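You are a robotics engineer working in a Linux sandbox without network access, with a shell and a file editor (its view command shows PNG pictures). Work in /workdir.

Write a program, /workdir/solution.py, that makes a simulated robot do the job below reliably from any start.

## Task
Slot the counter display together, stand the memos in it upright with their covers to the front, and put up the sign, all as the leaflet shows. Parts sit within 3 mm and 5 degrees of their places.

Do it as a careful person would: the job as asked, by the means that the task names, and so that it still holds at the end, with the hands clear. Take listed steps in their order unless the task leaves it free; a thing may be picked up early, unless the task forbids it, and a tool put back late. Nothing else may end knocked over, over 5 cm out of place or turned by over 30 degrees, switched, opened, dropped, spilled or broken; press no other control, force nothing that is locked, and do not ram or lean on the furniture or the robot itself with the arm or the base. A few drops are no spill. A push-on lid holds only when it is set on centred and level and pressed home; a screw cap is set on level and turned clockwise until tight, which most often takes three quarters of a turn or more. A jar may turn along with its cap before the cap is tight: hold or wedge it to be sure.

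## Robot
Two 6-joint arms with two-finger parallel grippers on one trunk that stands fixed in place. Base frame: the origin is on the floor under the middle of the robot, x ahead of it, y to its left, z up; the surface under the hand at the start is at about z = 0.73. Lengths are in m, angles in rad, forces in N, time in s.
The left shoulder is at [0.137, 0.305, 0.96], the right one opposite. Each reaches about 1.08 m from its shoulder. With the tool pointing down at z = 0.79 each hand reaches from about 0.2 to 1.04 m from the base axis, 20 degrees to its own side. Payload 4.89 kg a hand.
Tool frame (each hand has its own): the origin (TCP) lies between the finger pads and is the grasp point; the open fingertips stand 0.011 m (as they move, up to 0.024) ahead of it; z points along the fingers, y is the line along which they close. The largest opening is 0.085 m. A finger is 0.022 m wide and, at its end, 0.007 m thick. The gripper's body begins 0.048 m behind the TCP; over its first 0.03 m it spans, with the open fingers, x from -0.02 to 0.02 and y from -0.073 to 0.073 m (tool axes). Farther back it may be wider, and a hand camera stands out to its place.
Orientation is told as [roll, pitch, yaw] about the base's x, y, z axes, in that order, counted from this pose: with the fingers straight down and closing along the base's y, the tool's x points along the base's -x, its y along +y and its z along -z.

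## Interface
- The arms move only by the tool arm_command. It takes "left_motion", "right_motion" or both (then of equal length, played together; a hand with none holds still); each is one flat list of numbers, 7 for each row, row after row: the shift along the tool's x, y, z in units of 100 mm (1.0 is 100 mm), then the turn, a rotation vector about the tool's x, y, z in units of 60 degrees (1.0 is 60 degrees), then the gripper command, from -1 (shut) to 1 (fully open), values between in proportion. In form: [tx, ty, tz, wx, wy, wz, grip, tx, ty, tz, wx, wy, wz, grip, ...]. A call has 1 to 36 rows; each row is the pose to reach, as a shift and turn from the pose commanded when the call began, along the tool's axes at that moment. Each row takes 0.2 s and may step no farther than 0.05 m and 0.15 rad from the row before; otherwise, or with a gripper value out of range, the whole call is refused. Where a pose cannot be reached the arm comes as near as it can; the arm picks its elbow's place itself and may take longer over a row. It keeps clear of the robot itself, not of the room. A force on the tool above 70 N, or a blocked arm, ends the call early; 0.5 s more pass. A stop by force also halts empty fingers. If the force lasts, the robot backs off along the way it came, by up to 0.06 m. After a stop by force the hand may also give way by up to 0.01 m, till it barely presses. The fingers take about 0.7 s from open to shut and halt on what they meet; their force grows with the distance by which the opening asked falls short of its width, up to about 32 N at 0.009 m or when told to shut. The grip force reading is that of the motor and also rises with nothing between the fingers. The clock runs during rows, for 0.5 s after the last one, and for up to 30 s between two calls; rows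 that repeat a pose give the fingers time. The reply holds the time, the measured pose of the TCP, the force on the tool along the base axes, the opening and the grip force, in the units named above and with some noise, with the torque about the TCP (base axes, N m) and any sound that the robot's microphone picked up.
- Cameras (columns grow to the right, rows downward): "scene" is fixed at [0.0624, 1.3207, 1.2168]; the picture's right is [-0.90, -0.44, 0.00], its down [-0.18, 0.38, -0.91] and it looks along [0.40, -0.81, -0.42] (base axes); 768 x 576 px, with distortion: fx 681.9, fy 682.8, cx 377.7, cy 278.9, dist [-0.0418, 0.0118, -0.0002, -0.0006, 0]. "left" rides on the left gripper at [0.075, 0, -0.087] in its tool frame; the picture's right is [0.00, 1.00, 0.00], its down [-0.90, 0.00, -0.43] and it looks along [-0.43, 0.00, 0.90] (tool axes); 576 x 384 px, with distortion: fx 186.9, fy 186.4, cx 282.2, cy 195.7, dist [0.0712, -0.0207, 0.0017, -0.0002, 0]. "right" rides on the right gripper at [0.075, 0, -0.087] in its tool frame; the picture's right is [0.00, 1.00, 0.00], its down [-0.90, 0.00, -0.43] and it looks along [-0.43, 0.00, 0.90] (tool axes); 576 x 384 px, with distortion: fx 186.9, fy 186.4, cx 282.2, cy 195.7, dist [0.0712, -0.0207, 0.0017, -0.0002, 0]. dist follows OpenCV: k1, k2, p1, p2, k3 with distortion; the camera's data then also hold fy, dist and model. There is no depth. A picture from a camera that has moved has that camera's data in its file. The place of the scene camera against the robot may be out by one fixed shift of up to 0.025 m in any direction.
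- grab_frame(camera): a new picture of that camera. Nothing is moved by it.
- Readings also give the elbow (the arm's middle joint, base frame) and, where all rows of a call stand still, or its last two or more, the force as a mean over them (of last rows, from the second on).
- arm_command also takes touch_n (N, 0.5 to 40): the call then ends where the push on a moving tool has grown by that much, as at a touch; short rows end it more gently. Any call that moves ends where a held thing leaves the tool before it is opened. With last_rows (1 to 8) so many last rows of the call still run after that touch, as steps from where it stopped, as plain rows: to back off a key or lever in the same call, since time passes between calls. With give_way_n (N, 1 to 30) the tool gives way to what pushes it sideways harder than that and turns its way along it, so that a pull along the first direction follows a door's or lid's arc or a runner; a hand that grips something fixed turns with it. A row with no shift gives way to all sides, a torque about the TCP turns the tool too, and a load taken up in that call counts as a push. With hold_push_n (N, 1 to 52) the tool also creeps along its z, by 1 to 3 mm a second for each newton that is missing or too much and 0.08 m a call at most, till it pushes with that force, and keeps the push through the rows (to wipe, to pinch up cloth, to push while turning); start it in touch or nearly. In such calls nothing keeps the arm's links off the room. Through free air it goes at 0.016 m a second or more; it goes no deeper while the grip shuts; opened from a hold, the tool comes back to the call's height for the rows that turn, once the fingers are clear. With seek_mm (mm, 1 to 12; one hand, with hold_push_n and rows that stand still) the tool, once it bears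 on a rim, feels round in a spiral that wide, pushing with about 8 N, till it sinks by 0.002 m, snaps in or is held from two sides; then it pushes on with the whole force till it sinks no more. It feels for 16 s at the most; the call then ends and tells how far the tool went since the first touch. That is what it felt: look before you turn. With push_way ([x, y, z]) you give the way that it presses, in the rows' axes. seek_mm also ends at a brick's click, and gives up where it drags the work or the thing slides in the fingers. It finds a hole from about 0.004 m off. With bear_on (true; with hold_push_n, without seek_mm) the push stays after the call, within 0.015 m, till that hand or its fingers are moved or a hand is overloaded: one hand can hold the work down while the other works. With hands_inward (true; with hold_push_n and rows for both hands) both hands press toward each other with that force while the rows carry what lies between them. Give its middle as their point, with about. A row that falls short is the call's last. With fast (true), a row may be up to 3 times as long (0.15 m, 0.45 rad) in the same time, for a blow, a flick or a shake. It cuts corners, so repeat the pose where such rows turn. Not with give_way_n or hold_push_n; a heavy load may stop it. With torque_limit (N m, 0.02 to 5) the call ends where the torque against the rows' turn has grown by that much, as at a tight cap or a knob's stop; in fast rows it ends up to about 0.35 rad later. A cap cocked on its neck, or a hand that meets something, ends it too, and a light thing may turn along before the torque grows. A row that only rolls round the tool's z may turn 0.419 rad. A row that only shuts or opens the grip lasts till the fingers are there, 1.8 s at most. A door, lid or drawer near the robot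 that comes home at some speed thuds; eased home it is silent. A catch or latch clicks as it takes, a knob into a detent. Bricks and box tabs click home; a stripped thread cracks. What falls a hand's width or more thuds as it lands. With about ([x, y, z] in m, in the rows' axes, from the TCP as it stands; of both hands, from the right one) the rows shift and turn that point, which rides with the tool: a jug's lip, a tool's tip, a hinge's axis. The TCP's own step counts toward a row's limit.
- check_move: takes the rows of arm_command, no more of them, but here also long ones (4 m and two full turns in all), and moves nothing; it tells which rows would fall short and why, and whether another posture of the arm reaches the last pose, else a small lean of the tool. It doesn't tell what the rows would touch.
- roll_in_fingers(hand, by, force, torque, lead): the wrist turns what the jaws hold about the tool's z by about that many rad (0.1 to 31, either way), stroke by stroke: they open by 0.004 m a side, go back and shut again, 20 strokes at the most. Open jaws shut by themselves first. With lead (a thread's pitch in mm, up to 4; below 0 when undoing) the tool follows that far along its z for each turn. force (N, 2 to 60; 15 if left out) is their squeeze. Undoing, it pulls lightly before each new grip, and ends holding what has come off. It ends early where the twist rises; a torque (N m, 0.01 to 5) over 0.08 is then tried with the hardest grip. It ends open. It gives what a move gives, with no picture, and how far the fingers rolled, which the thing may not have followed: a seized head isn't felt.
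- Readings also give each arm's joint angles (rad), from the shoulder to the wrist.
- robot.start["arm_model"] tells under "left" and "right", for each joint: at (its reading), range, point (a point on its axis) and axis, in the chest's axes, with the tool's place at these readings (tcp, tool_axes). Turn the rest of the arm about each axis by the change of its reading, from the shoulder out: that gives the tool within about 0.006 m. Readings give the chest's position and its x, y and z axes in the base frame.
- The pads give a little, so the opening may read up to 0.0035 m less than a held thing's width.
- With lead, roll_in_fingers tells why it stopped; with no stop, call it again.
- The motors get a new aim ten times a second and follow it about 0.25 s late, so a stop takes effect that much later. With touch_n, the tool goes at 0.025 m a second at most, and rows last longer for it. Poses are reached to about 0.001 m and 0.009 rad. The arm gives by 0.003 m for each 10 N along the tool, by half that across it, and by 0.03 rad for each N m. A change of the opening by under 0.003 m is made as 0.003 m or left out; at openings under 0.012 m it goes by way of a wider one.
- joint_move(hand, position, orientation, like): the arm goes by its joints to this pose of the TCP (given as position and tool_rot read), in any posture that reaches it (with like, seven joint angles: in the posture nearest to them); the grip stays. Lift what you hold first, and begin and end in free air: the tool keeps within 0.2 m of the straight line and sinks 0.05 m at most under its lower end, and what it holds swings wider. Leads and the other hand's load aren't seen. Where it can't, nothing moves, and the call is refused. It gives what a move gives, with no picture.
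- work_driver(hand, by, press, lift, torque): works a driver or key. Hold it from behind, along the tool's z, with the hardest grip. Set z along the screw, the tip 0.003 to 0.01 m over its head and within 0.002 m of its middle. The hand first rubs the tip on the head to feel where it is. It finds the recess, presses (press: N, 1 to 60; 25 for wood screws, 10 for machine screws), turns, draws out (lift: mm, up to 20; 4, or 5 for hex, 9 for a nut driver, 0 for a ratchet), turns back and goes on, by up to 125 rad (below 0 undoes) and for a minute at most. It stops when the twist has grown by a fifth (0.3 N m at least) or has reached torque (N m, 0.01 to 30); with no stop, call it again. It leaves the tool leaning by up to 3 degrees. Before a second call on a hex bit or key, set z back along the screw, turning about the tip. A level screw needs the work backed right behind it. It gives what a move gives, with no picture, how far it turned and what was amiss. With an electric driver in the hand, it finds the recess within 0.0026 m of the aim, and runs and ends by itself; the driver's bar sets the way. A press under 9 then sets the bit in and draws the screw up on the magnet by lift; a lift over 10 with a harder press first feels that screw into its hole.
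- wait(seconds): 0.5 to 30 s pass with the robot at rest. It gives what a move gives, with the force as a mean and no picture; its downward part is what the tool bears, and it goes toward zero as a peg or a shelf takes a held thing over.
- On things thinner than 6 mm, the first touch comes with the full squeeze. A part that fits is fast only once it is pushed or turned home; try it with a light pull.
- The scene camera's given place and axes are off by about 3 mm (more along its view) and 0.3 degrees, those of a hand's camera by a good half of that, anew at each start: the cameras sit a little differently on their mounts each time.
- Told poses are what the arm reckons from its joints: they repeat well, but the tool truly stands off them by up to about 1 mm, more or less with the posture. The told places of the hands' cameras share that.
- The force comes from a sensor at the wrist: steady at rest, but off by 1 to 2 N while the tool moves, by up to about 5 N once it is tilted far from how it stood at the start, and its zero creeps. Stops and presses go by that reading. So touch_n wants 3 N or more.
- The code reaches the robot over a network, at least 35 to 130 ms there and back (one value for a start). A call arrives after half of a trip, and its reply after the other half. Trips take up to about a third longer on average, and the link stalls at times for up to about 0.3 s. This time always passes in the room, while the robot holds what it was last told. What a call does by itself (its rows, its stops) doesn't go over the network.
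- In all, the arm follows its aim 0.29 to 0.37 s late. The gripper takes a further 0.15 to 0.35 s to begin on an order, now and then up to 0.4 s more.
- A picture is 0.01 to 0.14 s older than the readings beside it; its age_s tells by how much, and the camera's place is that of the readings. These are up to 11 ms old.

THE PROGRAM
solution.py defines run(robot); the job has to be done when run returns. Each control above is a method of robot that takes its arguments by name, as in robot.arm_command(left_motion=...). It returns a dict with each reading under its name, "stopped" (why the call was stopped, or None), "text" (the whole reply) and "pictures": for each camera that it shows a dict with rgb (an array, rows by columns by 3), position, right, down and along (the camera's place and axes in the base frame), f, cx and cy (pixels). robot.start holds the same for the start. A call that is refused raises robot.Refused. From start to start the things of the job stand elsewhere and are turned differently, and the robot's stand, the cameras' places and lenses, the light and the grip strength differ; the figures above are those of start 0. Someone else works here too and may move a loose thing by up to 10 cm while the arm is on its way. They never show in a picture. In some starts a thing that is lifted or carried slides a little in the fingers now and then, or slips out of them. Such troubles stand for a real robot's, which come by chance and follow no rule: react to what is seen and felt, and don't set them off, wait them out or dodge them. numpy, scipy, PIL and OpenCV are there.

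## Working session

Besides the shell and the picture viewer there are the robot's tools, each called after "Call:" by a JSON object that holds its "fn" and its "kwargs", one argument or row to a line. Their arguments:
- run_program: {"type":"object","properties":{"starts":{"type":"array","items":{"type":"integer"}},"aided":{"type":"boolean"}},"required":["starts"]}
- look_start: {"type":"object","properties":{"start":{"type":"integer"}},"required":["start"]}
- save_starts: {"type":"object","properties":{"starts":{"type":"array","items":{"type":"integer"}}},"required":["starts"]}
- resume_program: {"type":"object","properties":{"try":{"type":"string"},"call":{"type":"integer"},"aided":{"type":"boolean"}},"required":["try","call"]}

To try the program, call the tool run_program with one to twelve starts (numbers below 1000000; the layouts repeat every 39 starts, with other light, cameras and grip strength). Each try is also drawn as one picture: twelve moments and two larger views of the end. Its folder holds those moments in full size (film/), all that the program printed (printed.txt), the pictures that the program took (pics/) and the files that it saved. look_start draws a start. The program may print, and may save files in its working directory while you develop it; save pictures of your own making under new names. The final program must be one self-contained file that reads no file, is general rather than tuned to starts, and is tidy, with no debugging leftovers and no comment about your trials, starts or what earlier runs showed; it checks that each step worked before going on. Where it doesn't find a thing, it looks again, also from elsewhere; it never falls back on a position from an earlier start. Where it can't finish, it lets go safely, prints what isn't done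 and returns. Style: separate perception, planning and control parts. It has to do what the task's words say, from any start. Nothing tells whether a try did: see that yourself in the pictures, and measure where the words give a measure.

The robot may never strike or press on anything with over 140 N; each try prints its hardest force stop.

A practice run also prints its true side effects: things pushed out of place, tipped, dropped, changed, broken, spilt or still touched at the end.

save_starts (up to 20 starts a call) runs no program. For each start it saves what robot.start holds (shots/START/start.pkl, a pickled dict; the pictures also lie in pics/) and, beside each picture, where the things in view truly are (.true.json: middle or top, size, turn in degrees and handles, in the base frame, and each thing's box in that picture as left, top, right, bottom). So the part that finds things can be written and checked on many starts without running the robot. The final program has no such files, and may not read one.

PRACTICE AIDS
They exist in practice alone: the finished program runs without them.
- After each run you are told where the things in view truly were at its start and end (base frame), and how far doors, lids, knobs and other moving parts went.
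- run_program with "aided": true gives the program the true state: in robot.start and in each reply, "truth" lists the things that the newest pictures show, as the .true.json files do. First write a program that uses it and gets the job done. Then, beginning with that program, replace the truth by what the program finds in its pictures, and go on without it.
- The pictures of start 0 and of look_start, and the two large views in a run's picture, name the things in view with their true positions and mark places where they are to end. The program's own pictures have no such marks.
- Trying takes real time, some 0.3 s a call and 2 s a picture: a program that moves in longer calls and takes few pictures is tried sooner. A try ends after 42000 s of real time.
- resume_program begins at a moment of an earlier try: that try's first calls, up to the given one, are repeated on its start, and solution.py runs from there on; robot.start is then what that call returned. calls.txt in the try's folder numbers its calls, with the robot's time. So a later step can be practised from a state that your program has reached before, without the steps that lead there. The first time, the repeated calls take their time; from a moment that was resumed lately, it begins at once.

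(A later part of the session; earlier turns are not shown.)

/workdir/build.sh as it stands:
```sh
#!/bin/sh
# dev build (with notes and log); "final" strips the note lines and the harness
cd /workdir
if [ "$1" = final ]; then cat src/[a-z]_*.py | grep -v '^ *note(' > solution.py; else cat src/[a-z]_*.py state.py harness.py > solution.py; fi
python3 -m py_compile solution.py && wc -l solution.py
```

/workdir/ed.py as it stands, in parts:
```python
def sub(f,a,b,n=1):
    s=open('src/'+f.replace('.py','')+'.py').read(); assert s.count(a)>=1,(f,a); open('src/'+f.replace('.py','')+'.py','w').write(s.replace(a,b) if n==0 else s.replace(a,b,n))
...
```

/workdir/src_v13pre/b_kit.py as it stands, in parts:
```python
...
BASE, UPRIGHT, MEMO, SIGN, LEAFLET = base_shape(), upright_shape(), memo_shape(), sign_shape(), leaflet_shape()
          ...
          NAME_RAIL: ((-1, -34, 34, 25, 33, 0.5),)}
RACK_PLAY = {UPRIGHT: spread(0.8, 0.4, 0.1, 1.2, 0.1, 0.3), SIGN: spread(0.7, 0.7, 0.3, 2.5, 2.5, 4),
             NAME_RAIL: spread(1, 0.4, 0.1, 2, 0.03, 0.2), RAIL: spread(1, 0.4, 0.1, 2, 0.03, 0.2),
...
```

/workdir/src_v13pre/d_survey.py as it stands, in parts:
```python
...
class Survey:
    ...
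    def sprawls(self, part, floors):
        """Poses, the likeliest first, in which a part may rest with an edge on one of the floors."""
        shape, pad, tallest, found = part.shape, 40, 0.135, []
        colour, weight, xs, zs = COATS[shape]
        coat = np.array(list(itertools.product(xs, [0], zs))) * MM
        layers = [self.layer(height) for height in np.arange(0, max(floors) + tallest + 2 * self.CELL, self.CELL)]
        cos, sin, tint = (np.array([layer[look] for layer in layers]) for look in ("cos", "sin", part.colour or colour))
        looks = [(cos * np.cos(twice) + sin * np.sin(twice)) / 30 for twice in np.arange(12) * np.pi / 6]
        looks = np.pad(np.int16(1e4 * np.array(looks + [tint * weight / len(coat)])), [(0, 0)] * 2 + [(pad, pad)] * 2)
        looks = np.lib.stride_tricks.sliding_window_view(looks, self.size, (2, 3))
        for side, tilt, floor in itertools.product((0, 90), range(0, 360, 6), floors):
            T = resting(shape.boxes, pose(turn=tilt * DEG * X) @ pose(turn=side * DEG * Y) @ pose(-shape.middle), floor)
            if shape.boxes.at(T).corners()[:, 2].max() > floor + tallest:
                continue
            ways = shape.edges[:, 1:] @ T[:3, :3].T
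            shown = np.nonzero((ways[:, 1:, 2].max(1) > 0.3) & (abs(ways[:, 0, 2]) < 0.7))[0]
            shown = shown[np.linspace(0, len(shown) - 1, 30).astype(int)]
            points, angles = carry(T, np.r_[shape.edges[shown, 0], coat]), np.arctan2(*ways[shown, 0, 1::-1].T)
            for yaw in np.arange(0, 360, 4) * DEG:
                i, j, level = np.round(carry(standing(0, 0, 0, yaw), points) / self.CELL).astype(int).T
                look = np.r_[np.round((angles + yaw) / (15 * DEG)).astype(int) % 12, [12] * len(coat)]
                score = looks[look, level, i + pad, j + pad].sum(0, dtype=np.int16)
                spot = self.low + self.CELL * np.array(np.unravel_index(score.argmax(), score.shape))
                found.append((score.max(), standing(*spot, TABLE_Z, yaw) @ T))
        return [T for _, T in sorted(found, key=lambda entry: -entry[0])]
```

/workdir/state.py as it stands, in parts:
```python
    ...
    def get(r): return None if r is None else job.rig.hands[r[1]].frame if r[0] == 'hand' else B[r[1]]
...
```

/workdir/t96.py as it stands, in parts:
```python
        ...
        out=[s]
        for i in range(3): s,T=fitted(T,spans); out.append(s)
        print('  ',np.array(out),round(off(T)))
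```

```bash
cd /workdir && export OMP_NUM_THREADS=1; ulimit -v 1400000; cat > e_tmp.py <<'E'
from ed import *
sub('d_survey.py','itertools.product((0, 90), range(0, 360, 6), floors)','itertools.product((0, 90, *SLANTS.get(shape, ())), range(0, 360, 6), floors)')
sub('b_kit.py','''RACK_PLAY = {''','''SLANTS = {UPRIGHT: (55,), SIGN: (59,)}  # slanting edges that a part may rest on, in degrees from its x
RACK_PLAY = {''')
E
python3 e_tmp.py; sed -i 's/for i in range(3): s,T=fitted/for i in range(1): s,T=fitted/; s/for a,b in (.*):$/for a,b in ((169,188),(188,205),(205,224),(241,260),(347,366),(385,403)):/' t96.py; python3 t96.py
```

```text
[4, 52, 67, 111, 157, 169, 205, 241, 277, 312, 347, 385, 420, 455, 491, 566, 573, 644, 689, 745, 795, 840, 880, 916, 953, 987, 1021, 1058, 1096, 1132, 1167, 1205, 1211]
188 from found [0.59 0.59 0.59 0.59 0.59] [ 821.74 -111.16  763.82   32.12 -130.12   92.93] corners z [-1.01  0.62  0.71  0.89 51.97] axes z [ 0.45 -0.83 -0.32]
t 15.146408081054688
  nearest seeds [ 5.44 12.44 22.05 31.47] after [(0, np.float64(0.59), 1), (1, np.float64(0.59), 0), (2, np.float64(0.47), 5), (7, np.float64(0.28), 27)]
   [0.59 0.59] 0
   [0.59 0.59] 0
   [0.47 0.59] 0
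   [0.34 0.33] 452
   [0.32 0.41] 156
205 from found [0.59 0.59 0.6  0.6  0.6 ] [ 821.34 -111.39  764.28   31.55 -130.25   93.36] corners z [-0.24  1.43  1.48  1.72 52.19] axes z [ 0.45 -0.84 -0.32]
t 14.700607299804688
  nearest seeds [12.53 64.29 66.91 67.02] after [(0, np.float64(0.55), 3)]
   [0.55 0.55] 4
   [0.37 0.38] 163
   [0.36 0.37] 73
   [0.35 0.37] 85
   [0.34 0.4 ] 99
224 from found [0.51 0.5  0.52 0.53 0.52] [ 820.34 -109.74  757.84   27.34 -129.82   99.26] corners z [-0.96 -0.17 -0.06  0.26 43.78] axes z [ 0.39 -0.88 -0.26]
t 13.989039659500122
  nearest seeds [13.27 17.54 17.61 27.32] after [(0, np.float64(0.6), 9), (1, np.float64(0.57), 11), (3, np.float64(0.34), 30), (6, np.float64(0.26), 21)]
   [0.6  0.61] 9
   [0.57 0.61] 9
   [0.34 0.34] 430
   [0.34 0.36] 26
   [0.33 0.25] 72
260 from found [0.61 0.6  0.6  0.6  0.6 ] [ 821.64 -111.04  763.34   32.18 -129.89   92.82] corners z [-1.36  0.15  0.3   0.33 51.62] axes z [ 0.46 -0.83 -0.32]
t 13.27639102935791
  nearest seeds [ 5.18 12.75 20.04 21.78] after [(0, np.float64(0.61), 0), (1, np.float64(0.57), 3), (2, np.float64(0.43), 16), (3, np.float64(0.39), 9), (4, np.float64(0.33), 25)]
   [0.61 0.61] 0
   [0.57 0.61] 0
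   [0.43 0.54] 7
   [0.39 0.49] 8
   [0.33 0.34] 21
366 from found [0.6 0.6 0.6 0.6 0.6] [ 821.74 -111.09  763.69   32.24 -130.05   92.42] corners z [-1.49  0.16  0.25  0.43 52.01] axes z [ 0.46 -0.83 -0.32]
t 13.727875471115112
  nearest seeds [ 12.35 121.46 124.46 125.32] after [(0, np.float64(0.59), 1)]
   [0.59 0.6 ] 0
   [0.32 0.29] 419
   [0.31 0.43] 440
   [0.29 0.31] 380
   [0.28 0.28] 445
403 from found [0.51 0.54 0.57 0.6  0.6 ] [ 821.22 -111.43  764.25   31.51 -130.57   93.18] corners z [-0.7   1.12  1.17  1.61 52.08] axes z [ 0.44 -0.84 -0.32]
t 13.937230587005615
  nearest seeds [ 4.31 14.65 20.12 20.57] after [(0, np.float64(0.58), 2), (1, np.float64(0.56), 3), (2, np.float64(0.36), 23), (5, np.float64(0.28), 36), (7, np.float64(0.26), 30)]
   [0.58 0.6 ] 1
   [0.56 0.6 ] 0
   [0.36 0.37] 17
   [0.33 0.33] 69
   [0.3 0.3] 397
```

```bash
cd /workdir && export OMP_NUM_THREADS=1; ulimit -v 1400000; ./build.sh final && python3 lint.py; ./build.sh dev; rm -rf src_v13; cp -r src src_v13; (timeout 500 python3 dry.py 300 303 1 P_MOVE=1 P_DROP=0.02 > dry/d1.txt 2>&1 &); timeout 500 python3 dry.py 304 307 1 P_MOVE=1 > dry/d2.txt 2>&1; cut -c1-300 dry/d1.txt dry/d2.txt
```

```text
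2593 solution.py
unused global run
attrs only stored set()
no doc __init__ 14
no doc __init__ 12
no doc __init__ 10
undefined set()
2691 solution.py
300 L27 ok 24s calls 378 strain 0.0 upright 4 (short memo rack moved 45,3 at upright 1) [upright 1: the short memo rack has been moved @fetch/take/approach/watch] (slipped back) [upright 4: the upright has left the fingers @fetch/take/go/follow] (dropped memo gap 10) [purple memo of row 3: the memo 
301 L28 ok 19s calls 366 strain 0.0 upright 4 (rail rack moved 87,-7 at upright 1) [upright 1: the rail rack has been moved @fetch/take/approach/watch]
302 L29 ok 42s calls 364 strain 0.4 upright 1 (base moved 44,-9 at upright 3) [upright 3: the base has been moved @fetch/take/approach/watch] >
304 L31 ok 18s calls 361 strain 0.0 orange memo of row 3 (long memo rack moved 67,11 at upright 2) [upright 2: the long memo rack has been moved @fetch/take/approach/watch]
305 L32 ok 35s calls 361 strain 0.0 rail 1 (base moved -32,-36 at upright 2) [upright 2: the base has been moved @fetch/take/approach/watch]
306 L33 ok 35s calls 362 strain 1.3 orange memo of row 1 (short memo rack moved 77,-9 at upright 1) [upright 1: the short memo rack has been moved @fetch/take/approach/watch]
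```

```bash
cd /workdir && diff -rq src src_v13; wc -l solution.py; grep -c "locate_lengthwise" solution.py; ls runs | tail -3; pgrep -af "dry.py" || echo "no dry jobs"
```

```text
2691 solution.py
2
032_start430
032_start435
032_start436
no dry jobs
```

Call:
{"fn": "run_program", "kwargs": {
  "starts": [437,438,439,440,443,446,447,448,449,450,469,475]
}}

```text
start 437: the program ran to its end; ended at 1242 s after 801 calls; force stops 0; side effects: none; picture: runs/033_start437/film.png
truly, at the start (base frame, m): display base middle [0.637, 0.43, 0.766], turned -91.0 degrees; slotted upright middle [0.465, 0.511, 0.789], turned -81.0 degrees; slotted upright middle [0.472, 0.471, 0.789], turned -81.0 degrees; slotted upright middle [0.478, 0.432, 0.789], turned -81.0 degrees; slotted upright middle [0.485, 0.392, 0.789], turned -81.0 degrees; name rail middle [0.532, 0.676, 0.756], turned 8.0 degrees; slotted rail middle [0.527, 0.712, 0.756], turned 8.0 degrees; slotted rail middle [0.522, 0.748, 0.756], turned 8.0 degrees; slotted rail middle [0.518, 0.783, 0.756], turned 8.0 degrees; pocket memo middle [0.6, 0.203, 0.799], turned -94.0 degrees; pocket memo middle [0.517, 0.047, 0.799], turned -75.0 degrees; pocket memo middle [0.516, 0.209, 0.799], turned -94.0 degrees; pocket memo middle [0.599, 0.068, 0.799], turned -75.0 degrees; pocket memo middle [0.474, 0.211, 0.799], turned -94.0 degrees; pocket memo middle [0.642, 0.201, 0.799], turned -94.0 degrees; pocket memo middle [0.558, 0.058, 0.799], turned -75.0 degrees
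truly, at the end (base frame, m): display base middle [0.637, 0.43, 0.766], turned -91.0 degrees; slotted upright middle [0.639, 0.561, 0.787], turned -91.0 degrees; slotted upright middle [0.636, 0.386, 0.787], turned -91.0 degrees; slotted upright middle [0.635, 0.298, 0.787], turned -91.0 degrees; slotted upright middle [0.637, 0.474, 0.787], turned -91.0 degrees; name rail middle [0.608, 0.43, 0.762], turned -91.0 degrees; slotted rail middle [0.646, 0.429, 0.822], turned -91.0 degrees; slotted rail middle [0.665, 0.429, 0.822], turned -91.0 degrees; slotted rail middle [0.627, 0.43, 0.792], turned -91.0 degrees; pocket memo middle [0.619, 0.518, 0.805], turned -91.0 degrees; pocket memo middle [0.655, 0.43, 0.865], turned -90.0 degrees; pocket memo middle [0.636, 0.341, 0.835], turned -90.0 degrees; pocket memo middle [0.638, 0.518, 0.835], turned -90.0 degrees; pocket memo middle [0.617, 0.429, 0.805], turned -90.0 degrees; pocket memo middle [0.618, 0.342, 0.805], turned -90.0 degrees; pocket memo middle [0.657, 0.518, 0.865], turned -91.0 degrees
The display is complete.

start 438: the program ran to its end; ended at 1397 s after 834 calls; force stops 0; side effects: none; picture: runs/033_start438/film.png
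truly, at the start (base frame, m): display base middle [0.786, -0.138, 0.766], turned -147.0 degrees; slotted upright middle [0.769, 0.092, 0.789], turned -138.0 degrees; slotted upright middle [0.739, 0.065, 0.789], turned -138.0 degrees; slotted upright middle [0.71, 0.038, 0.789], turned -138.0 degrees; slotted upright middle [0.68, 0.011, 0.789], turned -138.0 degrees; name rail middle [0.955, 0.05, 0.756], turned -42.0 degrees; slotted rail middle [0.979, 0.077, 0.756], turned -42.0 degrees; slotted rail middle [1.004, 0.103, 0.756], turned -42.0 degrees; slotted rail middle [1.028, 0.13, 0.756], turned -42.0 degrees; pocket memo middle [0.558, -0.259, 0.799], turned -137.0 degrees; pocket memo middle [0.358, -0.281, 0.799], turned -113.0 degrees; pocket memo middle [0.501, -0.197, 0.799], turned -137.0 degrees; pocket memo middle [0.435, -0.314, 0.799], turned -113.0 degrees; pocket memo middle [0.473, -0.167, 0.799], turned -137.0 degrees; pocket memo middle [0.586, -0.29, 0.799], turned -137.0 degrees; pocket memo middle [0.396, -0.297, 0.799], turned -113.0 degrees
truly, at the end (base frame, m): display base middle [0.747, -0.117, 0.766], turned -147.0 degrees; slotted upright middle [0.858, -0.045, 0.787], turned -147.0 degrees; slotted upright middle [0.71, -0.141, 0.787], turned -147.0 degrees; slotted upright middle [0.636, -0.189, 0.787], turned -147.0 degrees; slotted upright middle [0.784, -0.093, 0.787], turned -147.0 degrees; name rail middle [0.731, -0.093, 0.762], turned -147.0 degrees; slotted rail middle [0.742, -0.109, 0.792], turned 33.0 degrees; slotted rail middle [0.763, -0.141, 0.822], turned 33.0 degrees; slotted rail middle [0.752, -0.125, 0.822], turned 33.0 degrees; pocket memo middle [0.81, -0.055, 0.805], turned -147.0 degrees; pocket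 memo middle [0.747, -0.118, 0.835], turned -147.0 degrees; pocket memo middle [0.673, -0.165, 0.835], turned -147.0 degrees; pocket memo middle [0.831, -0.084, 0.865], turned -147.0 degrees; pocket memo middle [0.737, -0.101, 0.805], turned -147.0 degrees; pocket memo middle [0.663, -0.15, 0.805], turned -147.0 degrees; pocket memo middle [0.82, -0.069, 0.835], turned -147.0 degrees
upright 4: the upright has left the fingers
The display is complete.

start 439: the program ran to its end; ended at 1297 s after 790 calls; force stops 0; side effects: none; picture: runs/033_start439/film.png
truly, at the start (base frame, m): display base middle [0.516, 0.52, 0.766], turned -121.0 degrees; slotted upright middle [0.327, 0.602, 0.789], turned -87.0 degrees; slotted upright middle [0.329, 0.562, 0.789], turned -87.0 degrees; slotted upright middle [0.331, 0.522, 0.789], turned -87.0 degrees; slotted upright middle [0.333, 0.482, 0.789], turned -87.0 degrees; name rail middle [0.519, 0.791, 0.756], turned -12.0 degrees; slotted rail middle [0.526, 0.826, 0.756], turned -12.0 degrees; slotted rail middle [0.534, 0.861, 0.756], turned -12.0 degrees; slotted rail middle [0.542, 0.896, 0.756], turned -12.0 degrees; pocket memo middle [0.539, 0.273, 0.799], turned -100.0 degrees; pocket memo middle [0.404, 0.148, 0.799], turned -101.0 degrees; pocket memo middle [0.457, 0.287, 0.799], turned -100.0 degrees; pocket memo middle [0.486, 0.132, 0.799], turned -101.0 degrees; pocket memo middle [0.415, 0.294, 0.799], turned -100.0 degrees; pocket memo middle [0.581, 0.265, 0.799], turned -100.0 degrees; pocket memo middle [0.445, 0.14, 0.799], turned -101.0 degrees
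truly, at the end (base frame, m): display base middle [0.516, 0.52, 0.766], turned -121.0 degrees; slotted upright middle [0.583, 0.633, 0.787], turned -121.0 degrees; slotted upright middle [0.494, 0.482, 0.787], turned -121.0 degrees; slotted upright middle [0.449, 0.406, 0.787], turned -121.0 degrees; slotted upright middle [0.539, 0.557, 0.787], turned -120.0 degrees; name rail middle [0.492, 0.534, 0.762], turned -121.0 degrees; slotted rail middle [0.524, 0.515, 0.822], turned -121.0 degrees; slotted rail middle [0.54, 0.505, 0.822], turned -121.0 degrees; slotted rail middle [0.508, 0.525, 0.792], turned -121.0 degrees; pocket memo middle [0.545, 0.606, 0.805], turned -121.0 degrees; pocket memo middle [0.516, 0.52, 0.835], turned -121.0 degrees; pocket memo middle [0.471, 0.444, 0.835], turned -121.0 degrees; pocket memo middle [0.577, 0.586, 0.865], turned -121.0 degrees; pocket memo middle [0.5, 0.53, 0.805], turned -121.0 degrees; pocket memo middle [0.455, 0.454, 0.805], turned -121.0 degrees; pocket memo middle [0.561, 0.597, 0.835], turned -121.0 degrees
The display is complete.

start 440: the program ran to its end; ended at 1278 s after 810 calls; force stops 0; side effects: none; picture: runs/033_start440/film.png
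truly, at the start (base frame, m): display base middle [0.485, 0.506, 0.766], turned -74.0 degrees; slotted upright middle [0.339, 0.519, 0.789], turned -102.0 degrees; slotted upright middle [0.331, 0.479, 0.789], turned -102.0 degrees; slotted upright middle [0.323, 0.44, 0.789], turned -102.0 degrees; slotted upright middle [0.315, 0.401, 0.789], turned -102.0 degrees; name rail middle [0.573, 0.763, 0.756], turned 25.0 degrees; slotted rail middle [0.558, 0.795, 0.756], turned 25.0 degrees; slotted rail middle [0.543, 0.828, 0.756], turned 25.0 degrees; slotted rail middle [0.528, 0.861, 0.756], turned 25.0 degrees; pocket memo middle [0.418, 0.245, 0.799], turned -76.0 degrees; pocket memo middle [0.382, 0.099, 0.799], turned -94.0 degrees; pocket memo middle [0.337, 0.225, 0.799], turned -76.0 degrees; pocket memo middle [0.465, 0.093, 0.799], turned -94.0 degrees; pocket memo middle [0.296, 0.215, 0.799], turned -76.0 degrees; pocket memo middle [0.459, 0.255, 0.799], turned -76.0 degrees; pocket memo middle [0.423, 0.096, 0.799], turned -94.0 degrees
truly, at the end (base frame, m): display base middle [0.485, 0.506, 0.766], turned -74.0 degrees; slotted upright middle [0.449, 0.633, 0.787], turned -74.0 degrees; slotted upright middle [0.497, 0.464, 0.787], turned -74.0 degrees; slotted upright middle [0.522, 0.379, 0.787], turned -74.0 degrees; slotted upright middle [0.473, 0.549, 0.787], turned -74.0 degrees; name rail middle [0.458, 0.499, 0.762], turned -74.0 degrees; slotted rail middle [0.494, 0.509, 0.822], turned -74.0 degrees; slotted rail middle [0.512, 0.514, 0.822], turned -74.0 degrees; slotted rail middle [0.476, 0.504, 0.793], turned -74.0 degrees; pocket memo middle [0.442, 0.586, 0.805], turned -74.0 degrees; pocket memo middle [0.504, 0.513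, 0.865], turned -73.0 degrees; pocket memo middle [0.51, 0.422, 0.835], turned -74.0 degrees; pocket memo middle [0.461, 0.591, 0.835], turned -73.0 degrees; pocket memo middle [0.467, 0.502, 0.805], turned -73.0 degrees; pocket memo middle [0.492, 0.418, 0.805], turned -73.0 degrees; pocket memo middle [0.48, 0.596, 0.865], turned -73.0 degrees
The display is complete.

start 443: the program ran to its end; ended at 1429 s after 827 calls; force stops 0; side effects: none; picture: runs/033_start443/film.png
truly, at the start (base frame, m): display base middle [0.805, -0.106, 0.766], turned -143.0 degrees; slotted upright middle [0.705, 0.038, 0.789], turned -153.0 degrees; slotted upright middle [0.67, 0.02, 0.789], turned -153.0 degrees; slotted upright middle [0.634, 0.001, 0.789], turned -153.0 degrees; slotted upright middle [0.598, -0.017, 0.789], turned -153.0 degrees; name rail middle [0.937, 0.086, 0.756], turned -56.0 degrees; slotted rail middle [0.967, 0.106, 0.756], turned -56.0 degrees; slotted rail middle [0.997, 0.126, 0.756], turned -56.0 degrees; slotted rail middle [1.027, 0.146, 0.756], turned -56.0 degrees; pocket memo middle [0.61, -0.25, 0.799], turned -121.0 degrees; pocket memo middle [0.426, -0.29, 0.799], turned -137.0 degrees; pocket memo middle [0.537, -0.208, 0.799], turned -121.0 degrees; pocket memo middle [0.484, -0.351, 0.799], turned -137.0 degrees; pocket memo middle [0.501, -0.186, 0.799], turned -121.0 degrees; pocket memo middle [0.646, -0.272, 0.799], turned -121.0 degrees; pocket memo middle [0.455, -0.321, 0.799], turned -137.0 degrees
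truly, at the end (base frame, m): display base middle [0.805, -0.106, 0.766], turned -143.0 degrees; slotted upright middle [0.911, -0.027, 0.787], turned -143.0 degrees; slotted upright middle [0.77, -0.132, 0.787], turned -143.0 degrees; slotted upright middle [0.7, -0.184, 0.787], turned -144.0 degrees; slotted upright middle [0.841, -0.079, 0.787], turned -144.0 degrees; name rail middle [0.788, -0.083, 0.762], turned -143.0 degrees; slotted rail middle [0.8, -0.098, 0.792], turned 37.0 degrees; slotted rail middle [0.811, -0.113, 0.822], turned 37.0 degrees; slotted rail middle [0.823, -0.129, 0.822], turned 37.0 degrees; pocket memo middle [0.864, -0.039, 0.805], turned -143.0 degrees; pocket memo middle [0.806, -0.105, 0.835], turned -143.0 degrees; pocket memo middle [0.735, -0.158, 0.835], turned -144.0 degrees; pocket memo middle [0.887, -0.068, 0.865], turned -143.0 degrees; pocket memo middle [0.794, -0.09, 0.805], turned -144.0 degrees; pocket memo middle [0.723, -0.142, 0.805], turned -143.0 degrees; pocket memo middle [0.876, -0.054, 0.835], turned -143.0 degrees
teal memo of row 2: the rail rack was hard to see
teal memo of row 3: the memo has left the fingers
The display is complete.

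start 446: the program ran to its end; ended at 1545 s after 881 calls; force stops 0; side effects: none; picture: runs/033_start446/film.png
truly, at the start (base frame, m): display base middle [0.851, -0.114, 0.766], turned 48.0 degrees; slotted upright middle [0.832, 0.127, 0.789], turned -118.0 degrees; slotted upright middle [0.813, 0.092, 0.789], turned -118.0 degrees; slotted upright middle [0.795, 0.056, 0.789], turned -118.0 degrees; slotted upright middle [0.776, 0.021, 0.789], turned -118.0 degrees; name rail middle [0.993, 0.128, 0.756], turned -27.0 degrees; slotted rail middle [1.01, 0.16, 0.756], turned -27.0 degrees; slotted rail middle [1.026, 0.192, 0.756], turned -27.0 degrees; slotted rail middle [1.043, 0.224, 0.756], turned -27.0 degrees; pocket memo middle [0.635, -0.267, 0.799], turned -141.0 degrees; pocket memo middle [0.433, -0.279, 0.799], turned -131.0 degrees; pocket memo middle [0.582, -0.202, 0.799], turned -141.0 degrees; pocket memo middle [0.496, -0.334, 0.799], turned -131.0 degrees; pocket memo middle [0.555, -0.169, 0.799], turned -141.0 degrees; pocket memo middle [0.662, -0.299, 0.799], turned -141.0 degrees; pocket memo middle [0.464, -0.307, 0.799], turned -131.0 degrees
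truly, at the end (base frame, m): display base middle [0.824, -0.138, 0.766], turned 69.0 degrees; slotted upright middle [0.87, -0.015, 0.787], turned 69.0 degrees; slotted upright middle [0.839, -0.097, 0.787], turned 69.0 degrees; slotted upright middle [0.808, -0.18, 0.787], turned 69.0 degrees; slotted upright middle [0.777, -0.262, 0.787], turned 70.0 degrees; name rail middle [0.85, -0.148, 0.762], turned 69.0 degrees; slotted rail middle [0.814, -0.135, 0.822], turned -111.0 degrees; slotted rail middle [0.797, -0.129, 0.822], turned -111.0 degrees; slotted rail middle [0.833, -0.142, 0.792], turned -111.0 degrees; pocket memo middle [0.81, -0.227, 0.805], turned 69.0 degrees; pocket memo middle [0.823, -0.139, 0.835], turned 70.0 degrees; pocket memo middle [0.854, -0.056, 0.835], turned 69.0 degrees; pocket memo middle [0.774, -0.214, 0.865], turned 69.0 degrees; pocket memo middle [0.841, -0.145, 0.805], turned 69.0 degrees; pocket memo middle [0.873, -0.063, 0.805], turned 69.0 degrees; pocket memo middle [0.792, -0.22, 0.835], turned 69.0 degrees
The display is complete.

start 447: the program ran to its end; ended at 1348 s after 842 calls; force stops 0; side effects: none; picture: runs/033_start447/film.png
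truly, at the start (base frame, m): display base middle [0.761, -0.053, 0.766], turned -123.0 degrees; slotted upright middle [0.689, 0.099, 0.789], turned -131.0 degrees; slotted upright middle [0.663, 0.068, 0.789], turned -131.0 degrees; slotted upright middle [0.636, 0.038, 0.789], turned -131.0 degrees; slotted upright middle [0.61, 0.008, 0.789], turned -131.0 degrees; name rail middle [0.92, 0.147, 0.756], turned -55.0 degrees; slotted rail middle [0.95, 0.167, 0.756], turned -55.0 degrees; slotted rail middle [0.98, 0.188, 0.756], turned -55.0 degrees; slotted rail middle [1.009, 0.208, 0.756], turned -55.0 degrees; pocket memo middle [0.599, -0.228, 0.799], turned -130.0 degrees; pocket memo middle [0.503, -0.303, 0.799], turned -172.0 degrees; pocket memo middle [0.534, -0.175, 0.799], turned -130.0 degrees; pocket memo middle [0.515, -0.386, 0.799], turned -172.0 degrees; pocket memo middle [0.502, -0.148, 0.799], turned -130.0 degrees; pocket memo middle [0.632, -0.255, 0.799], turned -130.0 degrees; pocket memo middle [0.509, -0.345, 0.799], turned -172.0 degrees
truly, at the end (base frame, m): display base middle [0.762, -0.054, 0.766], turned -123.0 degrees; slotted upright middle [0.835, 0.057, 0.787], turned -123.0 degrees; slotted upright middle [0.738, -0.091, 0.787], turned -124.0 degrees; slotted upright middle [0.69, -0.164, 0.787], turned -123.0 degrees; slotted upright middle [0.786, -0.017, 0.787], turned -123.0 degrees; name rail middle [0.738, -0.038, 0.762], turned -123.0 degrees; slotted rail middle [0.754, -0.048, 0.792], turned -123.0 degrees; slotted rail middle [0.77, -0.059, 0.822], turned 57.0 degrees; slotted rail middle [0.786, -0.069, 0.823], turned 57.0 degrees; pocket memo middle [0.796, 0.031, 0.805], turned -123.0 degrees; pocket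 memo middle [0.761, -0.054, 0.835], turned -123.0 degrees; pocket memo middle [0.699, -0.118, 0.805], turned -122.0 degrees; pocket memo middle [0.827, 0.008, 0.865], turned -123.0 degrees; pocket memo middle [0.748, -0.043, 0.805], turned -123.0 degrees; pocket memo middle [0.712, -0.127, 0.835], turned -123.0 degrees; pocket memo middle [0.81, 0.02, 0.835], turned -123.0 degrees
purple memo of row 1: the rail rack was hard to see
The display is complete.

start 448: the program ran to its end; ended at 1273 s after 825 calls; force stops 0; side effects: none; picture: runs/033_start448/film.png
truly, at the start (base frame, m): display base middle [0.761, -0.066, 0.766], turned -137.0 degrees; slotted upright middle [0.715, 0.046, 0.789], turned -156.0 degrees; slotted upright middle [0.679, 0.03, 0.789], turned -156.0 degrees; slotted upright middle [0.642, 0.013, 0.789], turned -156.0 degrees; slotted upright middle [0.606, -0.003, 0.789], turned -156.0 degrees; name rail middle [1.014, 0.045, 0.756], turned -19.0 degrees; slotted rail middle [1.026, 0.079, 0.756], turned -19.0 degrees; slotted rail middle [1.038, 0.113, 0.756], turned -19.0 degrees; slotted rail middle [1.05, 0.147, 0.756], turned -19.0 degrees; pocket memo middle [0.541, -0.189, 0.799], turned -130.0 degrees; pocket memo middle [0.434, -0.366, 0.799], turned -128.0 degrees; pocket memo middle [0.476, -0.136, 0.799], turned -130.0 degrees; pocket memo middle [0.5, -0.418, 0.799], turned -128.0 degrees; pocket memo middle [0.444, -0.109, 0.799], turned -130.0 degrees; pocket memo middle [0.573, -0.216, 0.799], turned -130.0 degrees; pocket memo middle [0.467, -0.392, 0.799], turned -128.0 degrees
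truly, at the end (base frame, m): display base middle [0.76, -0.065, 0.766], turned -137.0 degrees; slotted upright middle [0.857, 0.024, 0.787], turned -137.0 degrees; slotted upright middle [0.792, -0.035, 0.787], turned -138.0 degrees; slotted upright middle [0.663, -0.154, 0.787], turned -137.0 degrees; slotted upright middle [0.728, -0.095, 0.787], turned -137.0 degrees; name rail middle [0.741, -0.044, 0.762], turned -138.0 degrees; slotted rail middle [0.767, -0.072, 0.822], turned 42.0 degrees; slotted rail middle [0.779, -0.086, 0.823], turned 42.0 degrees; slotted rail middle [0.754, -0.058, 0.792], turned 43.0 degrees; pocket memo middle [0.813, 0.008, 0.805], turned -137.0 degrees; pocket memo middle [0.761, -0.065, 0.835], turned -138.0 degrees; pocket memo middle [0.695, -0.124, 0.835], turned -138.0 degrees; pocket memo middle [0.837, -0.02, 0.865], turned -138.0 degrees; pocket memo middle [0.747, -0.051, 0.805], turned -137.0 degrees; pocket memo middle [0.684, -0.113, 0.805], turned -137.0 degrees; pocket memo middle [0.824, -0.006, 0.835], turned -137.0 degrees
The display is complete.

start 449: the program ran to its end; ended at 1970 s after 1207 calls; force stops 0; side effects: none; picture: runs/033_start449/film.png
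truly, at the start (base frame, m): display base middle [0.48, 0.507, 0.766], turned 95.0 degrees; slotted upright middle [0.278, 0.559, 0.789], turned -72.0 degrees; slotted upright middle [0.291, 0.521, 0.789], turned -72.0 degrees; slotted upright middle [0.303, 0.483, 0.789], turned -72.0 degrees; slotted upright middle [0.316, 0.445, 0.789], turned -72.0 degrees; name rail middle [0.462, 0.734, 0.756], turned 13.0 degrees; slotted rail middle [0.454, 0.769, 0.756], turned 13.0 degrees; slotted rail middle [0.446, 0.804, 0.756], turned 13.0 degrees; slotted rail middle [0.438, 0.839, 0.756], turned 13.0 degrees; pocket memo middle [0.511, 0.258, 0.799], turned -79.0 degrees; pocket memo middle [0.324, 0.041, 0.799], turned -60.0 degrees; pocket memo middle [0.429, 0.242, 0.799], turned -79.0 degrees; pocket memo middle [0.397, 0.082, 0.799], turned -60.0 degrees; pocket memo middle [0.387, 0.234, 0.799], turned -79.0 degrees; pocket memo middle [0.552, 0.266, 0.799], turned -79.0 degrees; pocket memo middle [0.361, 0.061, 0.799], turned -60.0 degrees
truly, at the end (base frame, m): display base middle [0.48, 0.507, 0.766], turned 95.0 degrees; slotted upright middle [0.49, 0.376, 0.787], turned 95.0 degrees; slotted upright middle [0.469, 0.639, 0.787], turned 94.0 degrees; slotted upright middle [0.476, 0.551, 0.787], turned 94.0 degrees; slotted upright middle [0.483, 0.463, 0.787], turned 95.0 degrees; name rail middle [0.508, 0.51, 0.762], turned 95.0 degrees; slotted rail middle [0.47, 0.506, 0.822], turned 95.0 degrees; slotted rail middle [0.451, 0.505, 0.823], turned -85.0 degrees; slotted rail middle [0.489, 0.508, 0.792], turned 95.0 degrees; pocket memo middle [0.505, 0.42, 0.805], turned 95.0 degrees; pocket memo middle [0.461, 0.506, 0.865], turned 95.0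 degrees; pocket memo middle [0.472, 0.596, 0.835], turned 95.0 degrees; pocket memo middle [0.488, 0.419, 0.835], turned 95.0 degrees; pocket memo middle [0.497, 0.507, 0.805], turned 95.0 degrees; pocket memo middle [0.491, 0.596, 0.805], turned 95.0 degrees; pocket memo middle [0.468, 0.417, 0.865], turned 95.0 degrees
rail 3: the part cannot be brought to its seat as it is held
sign: the part cannot be brought to its seat as it is held
sign: the part has to be taken anew
sign: the part cannot be brought to its seat as it is held
sign: the part does not go back into its rack
sign: the part has to be taken anew
sign: the part cannot be brought to its seat as it is held
sign: the part has to be taken anew
sign: the part cannot be brought to its seat as it is held
sign: the part has to be taken anew
sign: the sign has left the fingers
The display is complete.

start 450: the program ran to its end; ended at 1776 s after 962 calls; force stops 0; side effects: none; picture: runs/033_start450/film.png
truly, at the start (base frame, m): display base middle [0.736, 0.059, 0.766], turned -131.0 degrees; slotted upright middle [0.707, 0.191, 0.789], turned -155.0 degrees; slotted upright middle [0.671, 0.175, 0.789], turned -155.0 degrees; slotted upright middle [0.634, 0.158, 0.789], turned -155.0 degrees; slotted upright middle [0.598, 0.141, 0.789], turned -155.0 degrees; name rail middle [0.969, 0.192, 0.756], turned -51.0 degrees; slotted rail middle [0.997, 0.215, 0.756], turned -51.0 degrees; slotted rail middle [1.025, 0.237, 0.756], turned -51.0 degrees; slotted rail middle [1.053, 0.26, 0.756], turned -51.0 degrees; pocket memo middle [0.578, -0.115, 0.799], turned -135.0 degrees; pocket memo middle [0.381, -0.167, 0.799], turned -138.0 degrees; pocket memo middle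 [0.519, -0.056, 0.799], turned -135.0 degrees; pocket memo middle [0.437, -0.23, 0.799], turned -138.0 degrees; pocket memo middle [0.489, -0.026, 0.799], turned -135.0 degrees; pocket memo middle [0.608, -0.145, 0.799], turned -135.0 degrees; pocket memo middle [0.409, -0.198, 0.799], turned -138.0 degrees
truly, at the end (base frame, m): display base middle [0.737, 0.059, 0.766], turned -131.0 degrees; slotted upright middle [0.823, 0.159, 0.787], turned -130.0 degrees; slotted upright middle [0.708, 0.026, 0.787], turned -130.0 degrees; slotted upright middle [0.65, -0.041, 0.787], turned -130.0 degrees; slotted upright middle [0.765, 0.093, 0.787], turned -131.0 degrees; name rail middle [0.715, 0.077, 0.762], turned -131.0 degrees; slotted rail middle [0.729, 0.065, 0.792], turned -131.0 degrees; slotted rail middle [0.744, 0.053, 0.822], turned -131.0 degrees; slotted rail middle [0.758, 0.041, 0.822], turned -131.0 degrees; pocket memo middle [0.78, 0.138, 0.805], turned -130.0 degrees; pocket memo middle [0.735, 0.059, 0.835], turned -130.0 degrees; pocket memo middle [0.678, -0.008, 0.835], turned -130.0 degrees; pocket memo middle [0.808, 0.114, 0.865], turned -131.0 degrees; pocket memo middle [0.721, 0.071, 0.805], turned -130.0 degrees; pocket memo middle [0.665, 0.006, 0.805], turned -131.0 degrees; pocket memo middle [0.794, 0.126, 0.835], turned -131.0 degrees
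rail 1: the rail has left the fingers
purple memo of row 3: the memo has left the fingers
purple memo of row 3: the part is caught
purple memo of row 3: the memo has left the fingers
purple memo of row 3: the memo has left the fingers
purple memo of row 3: no hand can bring the part to its seat
The display is complete.

start 469: the program ran to its end; ended at 1614 s after 880 calls; force stops 0; side effects: none; picture: runs/033_start469/film.png
truly, at the start (base frame, m): display base middle [0.832, -0.041, 0.766], turned 53.0 degrees; slotted upright middle [0.777, 0.08, 0.789], turned -153.0 degrees; slotted upright middle [0.741, 0.061, 0.789], turned -153.0 degrees; slotted upright middle [0.706, 0.043, 0.789], turned -153.0 degrees; slotted upright middle [0.67, 0.025, 0.789], turned -153.0 degrees; name rail middle [0.926, 0.202, 0.756], turned -50.0 degrees; slotted rail middle [0.954, 0.225, 0.756], turned -50.0 degrees; slotted rail middle [0.981, 0.248, 0.756], turned -50.0 degrees; slotted rail middle [1.009, 0.271, 0.756], turned -50.0 degrees; pocket memo middle [0.593, -0.221, 0.799], turned -136.0 degrees; pocket memo middle [0.479, -0.313, 0.799], turned -110.0 degrees; pocket memo middle [0.534, -0.161, 0.799], turned -136.0 degrees; pocket memo middle [0.557, -0.343, 0.799], turned -110.0 degrees; pocket memo middle [0.505, -0.131, 0.799], turned -136.0 degrees; pocket memo middle [0.623, -0.25, 0.799], turned -136.0 degrees; pocket memo middle [0.518, -0.328, 0.799], turned -110.0 degrees
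truly, at the end (base frame, m): display base middle [0.791, -0.053, 0.766], turned 49.0 degrees; slotted upright middle [0.705, -0.153, 0.787], turned 49.0 degrees; slotted upright middle [0.82, -0.02, 0.787], turned 49.0 degrees; slotted upright middle [0.878, 0.047, 0.787], turned 49.0 degrees; slotted upright middle [0.763, -0.087, 0.787], turned 49.0 degrees; name rail middle [0.813, -0.072, 0.762], turned 49.0 degrees; slotted rail middle [0.799, -0.06, 0.792], turned 49.0 degrees; slotted rail middle [0.784, -0.047, 0.822], turned 49.0 degrees; slotted rail middle [0.77, -0.034, 0.822], turned 49.0 degrees; pocket memo middle [0.748, -0.131, 0.805], turned 49.0 degrees; pocket memo middle [0.848, 0.013, 0.835], turned 49.0 degrees; pocket memo middle [0.719, -0.107, 0.865], turned 49.0 degrees; pocket memo middle [0.863, 0.001, 0.805], turned 49.0 degrees; pocket memo middle [0.734, -0.12, 0.835], turned 49.0 degrees; pocket memo middle [0.777, -0.042, 0.865], turned 49.0 degrees; pocket memo middle [0.834, 0.026, 0.865], turned 49.0 degrees
orange memo of row 2: the part is not to be seen in its place
The display is complete.

start 475: the program ran to its end; ended at 1284 s after 773 calls; force stops 0; side effects: none; picture: runs/033_start475/film.png
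truly, at the start (base frame, m): display base middle [0.827, -0.062, 0.766], turned -134.0 degrees; slotted upright middle [0.786, 0.094, 0.789], turned -159.0 degrees; slotted upright middle [0.749, 0.08, 0.789], turned -159.0 degrees; slotted upright middle [0.711, 0.065, 0.789], turned -159.0 degrees; slotted upright middle [0.674, 0.051, 0.789], turned -159.0 degrees; name rail middle [0.979, 0.16, 0.756], turned -68.0 degrees; slotted rail middle [1.013, 0.173, 0.756], turned -68.0 degrees; slotted rail middle [1.046, 0.186, 0.756], turned -68.0 degrees; slotted rail middle [1.079, 0.2, 0.756], turned -68.0 degrees; pocket memo middle [0.587, -0.175, 0.799], turned -123.0 degrees; pocket memo middle [0.386, -0.242, 0.799], turned -128.0 degrees; pocket memo middle [0.517, -0.129, 0.799], turned -123.0 degrees; pocket memo middle [0.452, -0.295, 0.799], turned -128.0 degrees; pocket memo middle [0.482, -0.106, 0.799], turned -123.0 degrees; pocket memo middle [0.622, -0.198, 0.799], turned -123.0 degrees; pocket memo middle [0.419, -0.269, 0.799], turned -128.0 degrees
truly, at the end (base frame, m): display base middle [0.827, -0.062, 0.766], turned -134.0 degrees; slotted upright middle [0.919, 0.032, 0.787], turned -134.0 degrees; slotted upright middle [0.858, -0.031, 0.787], turned -134.0 degrees; slotted upright middle [0.796, -0.094, 0.787], turned -134.0 degrees; slotted upright middle [0.735, -0.157, 0.787], turned -134.0 degrees; name rail middle [0.806, -0.042, 0.762], turned -134.0 degrees; slotted rail middle [0.82, -0.055, 0.792], turned 46.0 degrees; slotted rail middle [0.834, -0.069, 0.822], turned 46.0 degrees; slotted rail middle [0.847, -0.082, 0.822], turned -134.0 degrees; pocket memo middle [0.874, 0.014, 0.805], turned -135.0 degrees; pocket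 memo middle [0.826, -0.062, 0.835], turned -134.0 degrees; pocket memo middle [0.765, -0.126, 0.835], turned -134.0 degrees; pocket memo middle [0.888, 0.0, 0.835], turned -134.0 degrees; pocket memo middle [0.813, -0.049, 0.805], turned -134.0 degrees; pocket memo middle [0.751, -0.112, 0.805], turned -134.0 degrees; pocket memo middle [0.902, -0.013, 0.865], turned -134.0 degrees
The display is complete.
```

```bash
cd /workdir && export OMP_NUM_THREADS=1; ulimit -v 1400000; cat ends.py; python3 ends.py 033
```

```text
"""ends.py RUN : the last front view of the display in each try of a run"""
from dv import *
ims=[]
for f in sorted(glob.glob('runs/%s_*'%sys.argv[1])):
    pics=[p for p in sorted(glob.glob(f+'/pics/*.png'),key=lambda p:int(p.split('/')[-1].split('_')[0])) if 'scene' not in p]
    st=pickle.load(open(f+'/states.pkl','rb')); d=st[max(st)]; B=d['bodies'][d['stands']['base']][1]
    best=None
    for p in pics[-2:]:
        v=View(loadpic(p),Mount(spread(1,1,1,1,1,1)),Boxes()); e=carry(inv(B),v.pose[:3,3])
        if best is None or e[1]<best[0]: best=(e[1],v)
    v=best[1]; px=v.project(carry(B,Boxes.drawn((-150,190,-30,30,20,170)).corners()))
    c=px.mean(0); up=v.project(carry(B,np.array([[-.1,0,.1],[.1,0,.1]]))); a=np.degrees(np.arctan2(*(up[1]-up[0])[::-1])); s=250/norm(up[1]-up[0])*.85; c=v.project(carry(B,np.array([[.025,0,.105]])))[0]
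    M=cv2.getRotationMatrix2D(tuple(c),a,s); M[:,2]+=np.array([220,150])-c
    im=cv2.warpAffine(v.rgb[...,::-1].copy(),M,(440,300),flags=cv2.INTER_CUBIC); cv2.putText(im,f[-3:],(5,20),0,.7,(0,0,255),2); ims.append(im)
tile(ims,'v/a.jpg',W=1760)
```

```bash
cd /workdir && sed -n '/== sign/,$p' runs/033_start449/notes.txt | grep -vE "\] (track|stands|settle|STATE|review|stopped)" | cut -c1-170 | grep -vE "locate" | head -90
```

```text
[782] == sign left [  0.     0.   125.96   0.   180.     0.  ]
[789] lean [ 0.62 -0.23  0.05  0.04  3.31 -0.11]
[794] gripped 8.10 [-1.1  0.7  1. ] [ 0.44 -0.01 -0.17 -0.12 -0.33  0.19]
[797] lifted [-0.8  0.4  0.2] 0.84 150 0.82 132
[799] watcher [-280.44  106.79  270.5 ]
[804] held 2.31 [-0.4   0.01 -0.18 -0.    0.17 -0.2 ]
[808] held 2.14 [ 1.15  0.01 -0.31  0.1   0.11  0.06]
[808] TROUBLE sign the part cannot be brought to its seat as it is held
[813] watcher [ 183.17 -105.19  145.92]
[818] held 7.39 [-0.08 -0.01 -0.12 -0.04 -0.22  0.09]
[822] held 1.26 [-0.19 -0.01 -0.03 -0.02  0.08  0.  ]
[825] aimed (0, 0) [-0.04 -0.33 -0.06 -0.3   0.23 -0.13]
[829] held 0.52 [-0.26 -0.   -0.13 -0.02  0.05 -0.07]
[833] held 0.71 [-0.34 -0.01 -0.1  -0.04  0.02 -0.02]
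[837] aimed (0, 0) [-0.01 -0.22  0.11 -0.34  0.08  0.03]
[841] held 0.50 [-0.24 -0.01 -0.12 -0.02  0.07 -0.09]
[845] held 0.59 [-0.33 -0.    0.03  0.02  0.1  -0.02]
[846] aimed (0, 1) [-0.07  0.12  0.05  0.21 -0.1  -0.13]
[850] held 0.52 [-0.28  0.    0.02 -0.02  0.06 -0.05]
[854] held 0.39 [-0.24 -0.01 -0.06 -0.04  0.04 -0.02]
[855] aimed (0, -1) [ 0.01 -0.1   0.27  0.07 -0.04  0.51]
[859] held 0.43 [-0.32  0.   -0.03 -0.02  0.12 -0.1 ]
[863] held 0.38 [-0.3  -0.    0.04  0.02  0.15 -0.02]
[866] aimed (1, 0) [ 0.19  0.17  0.42  0.08  0.07 -0.18]
[870] held 0.93 [-0.18  0.01 -0.3   0.01  0.13 -0.01]
[872] TROUBLE sign the part has to be taken anew
[873] == sign left [  0.     0.   125.96 180.    -0.     0.  ]
[880] lean [-0.36  1.73  0.05  0.78 -0.32 -0.4 ]
[884] gripped 8.10 [-0.9  0.6  0.7] [-0.5  -0.23 -0.2   0.    0.2  -0.17]
[887] lifted [-1.6  0.   0.1] 0.78 132 0.69 93
[889] watcher [-280.29  106.31  270.99]
[894] held 10.76 [-0.3  -0.   -0.35 -0.03  0.07 -0.07]
[894] TROUBLE sign the part cannot be brought to its seat as it is held
[899] watcher [153.43 114.3  184.63]
[904] held 4.65 [-0.09  0.03 -0.55  0.05  0.02  0.13]
[908] held 0.81 [ 0.    0.04 -0.71  0.08  0.09  0.02]
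[911] aimed (0, 0) [-0.37 -0.04  0.11 -0.22  0.11  0.07]
[915] held 0.85 [-0.15  0.03 -0.41  0.04  0.08  0.06]
[919] held 0.81 [-0.19  0.01 -0.45 -0.03  0.16  0.05]
[921] aimed (0, 0) [ 0.26 -0.01  0.3   0.19 -0.17  0.21]
[925] held 0.45 [-0.14  0.03 -0.4   0.03  0.12  0.03]
[929] held 0.69 [-0.19  0.01 -0.51 -0.04  0.12  0.06]
[936] aimed (0, 1) [-0.36 -0.5   0.38 -0.2  -0.17  0.25]
[940] held 0.59 [-0.05  0.03 -0.36  0.02  0.06  0.04]
[944] held 0.55 [-0.27  0.01 -0.42 -0.03  0.14  0.07]
[947] aimed (0, -1) [-0.34 -0.23  0.63 -0.29 -0.09 -0.21]
[951] held 0.89 [-0.42  0.01 -0.24 -0.05  0.21  0.08]
[955] held 0.51 [-0.1   0.03 -0.42  0.02  0.08  0.05]
[958] aimed (1, 0) [-0.03 -0.34 -0.22 -0.19  0.24 -0.17]
[962] held 0.59 [-0.05  0.02 -0.31 -0.01  0.08  0.03]
[966] held 0.65 [-0.17  0.02 -0.48 -0.01  0.05  0.06]
[975] aimed (-1, 0) [ 1.08 -0.73  0.6  -0.16 -0.24 -0.23]
[979] held 0.25 [-0.28  0.01 -0.34 -0.03  0.16  0.02]
[983] held 0.65 [-0.14  0.03 -0.49  0.03  0.05  0.02]
[984] aimed (0, 0) [ 0.69  0.09 -0.21  0.36 -0.1   0.34]
[988] held 0.62 [-0.26  0.02 -0.36 -0.01  0.11  0.02]
[992] held 0.58 [-0.26  0.   -0.47 -0.08  0.17  0.05]
[996] aimed (0, 2) [-0.22  0.22 -0.15  0.28  0.02 -0.24]
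[1000] held 0.83 [-0.29 -0.   -0.29 -0.1   0.2   0.03]
[1004] held 0.71 [-0.24  0.02 -0.43 -0.01  0.15  0.02]
[1009] aimed (0, -2) [-0.9   0.38  0.01  0.26  0.09  0.19]
[1013] held 0.55 [-0.04  0.03 -0.43  0.05  0.04  0.02]
[1014] TROUBLE sign the part does not go back into its rack
[1018] watcher [ 182.95 -105.88  146.01]
[1023] held 2.16 [-0.11  0.01  0.07  0.01  0.11  0.01]
[1027] held 0.37 [-0.07  0.02 -0.08  0.06  0.18 -0.09]
[1028] aimed (0, 0) [-0.26  0.24 -0.58  0.03  0.18 -0.36]
[1032] held 1.36 [-0.08  0.02 -0.26  0.04 -0.01  0.06]
[1034] TROUBLE sign the part has to be taken anew
[1035] == sign left [   1.09    0.    125.8    -0.   -164.     -0.  ]
[1042] lean [ 0.42  0.08 -0.06  0.63 -0.39 -0.08]
[1045] gripped 8.10 [-1.1  0.7 -0.4] [ 0.25 -0.45 -0.3   0.13 -0.2  -0.05]
[1048] lifted [-0.2  1.2 -0.8] 0.82 161 0.82 159
[1050] watcher [-279.58  105.73  269.43]
[1055] held 14.07 [-0.66  0.01 -0.25  0.09  0.27 -0.14]
[1055] TROUBLE sign the part cannot be brought to its seat as it is held
[1060] watcher [ 182.47 -106.43  146.42]
[1065] held 1.67 [-0.69  0.01  0.09  0.06  0.11  0.13]
[1069] held 0.73 [-0.25 -0.01 -0.16 -0.02  0.01 -0.06]
[1075] aimed (0, 0) [ 0.03  0.36  0.05  0.09  0.17 -0.25]
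[1079] held 0.45 [-0.19 -0.01 -0.01 -0.05  0.04 -0.08]
[1083] held 0.82 [-0.72  0.   -0.05  0.05  0.23 -0.08]
[1084] aimed (0, 0) [ 0.51  0.25  0.36  0.09 -0.05  0.17]
[1088] held 1.25 [-0.37  0.01  0.15  0.03  0.07 -0.01]
[1090] TROUBLE sign the part has to be taken anew
[1091] == sign left [   1.09   -0.    125.8  -178.25    0.     25.05]
[1098] lean [-0.51  1.68  0.04  0.66 -0.31 -0.3 ]
[1101] gripped 8.10 [-1.2  1.3 -0.5] [ 0.1  -0.09 -0.6   0.13  0.4  -0.13]
[1104] lifted [-0.9  0.1 -1.7] 0.78 147 0.75 121
[1106] watcher [-208.13   81.48  245.62]
```

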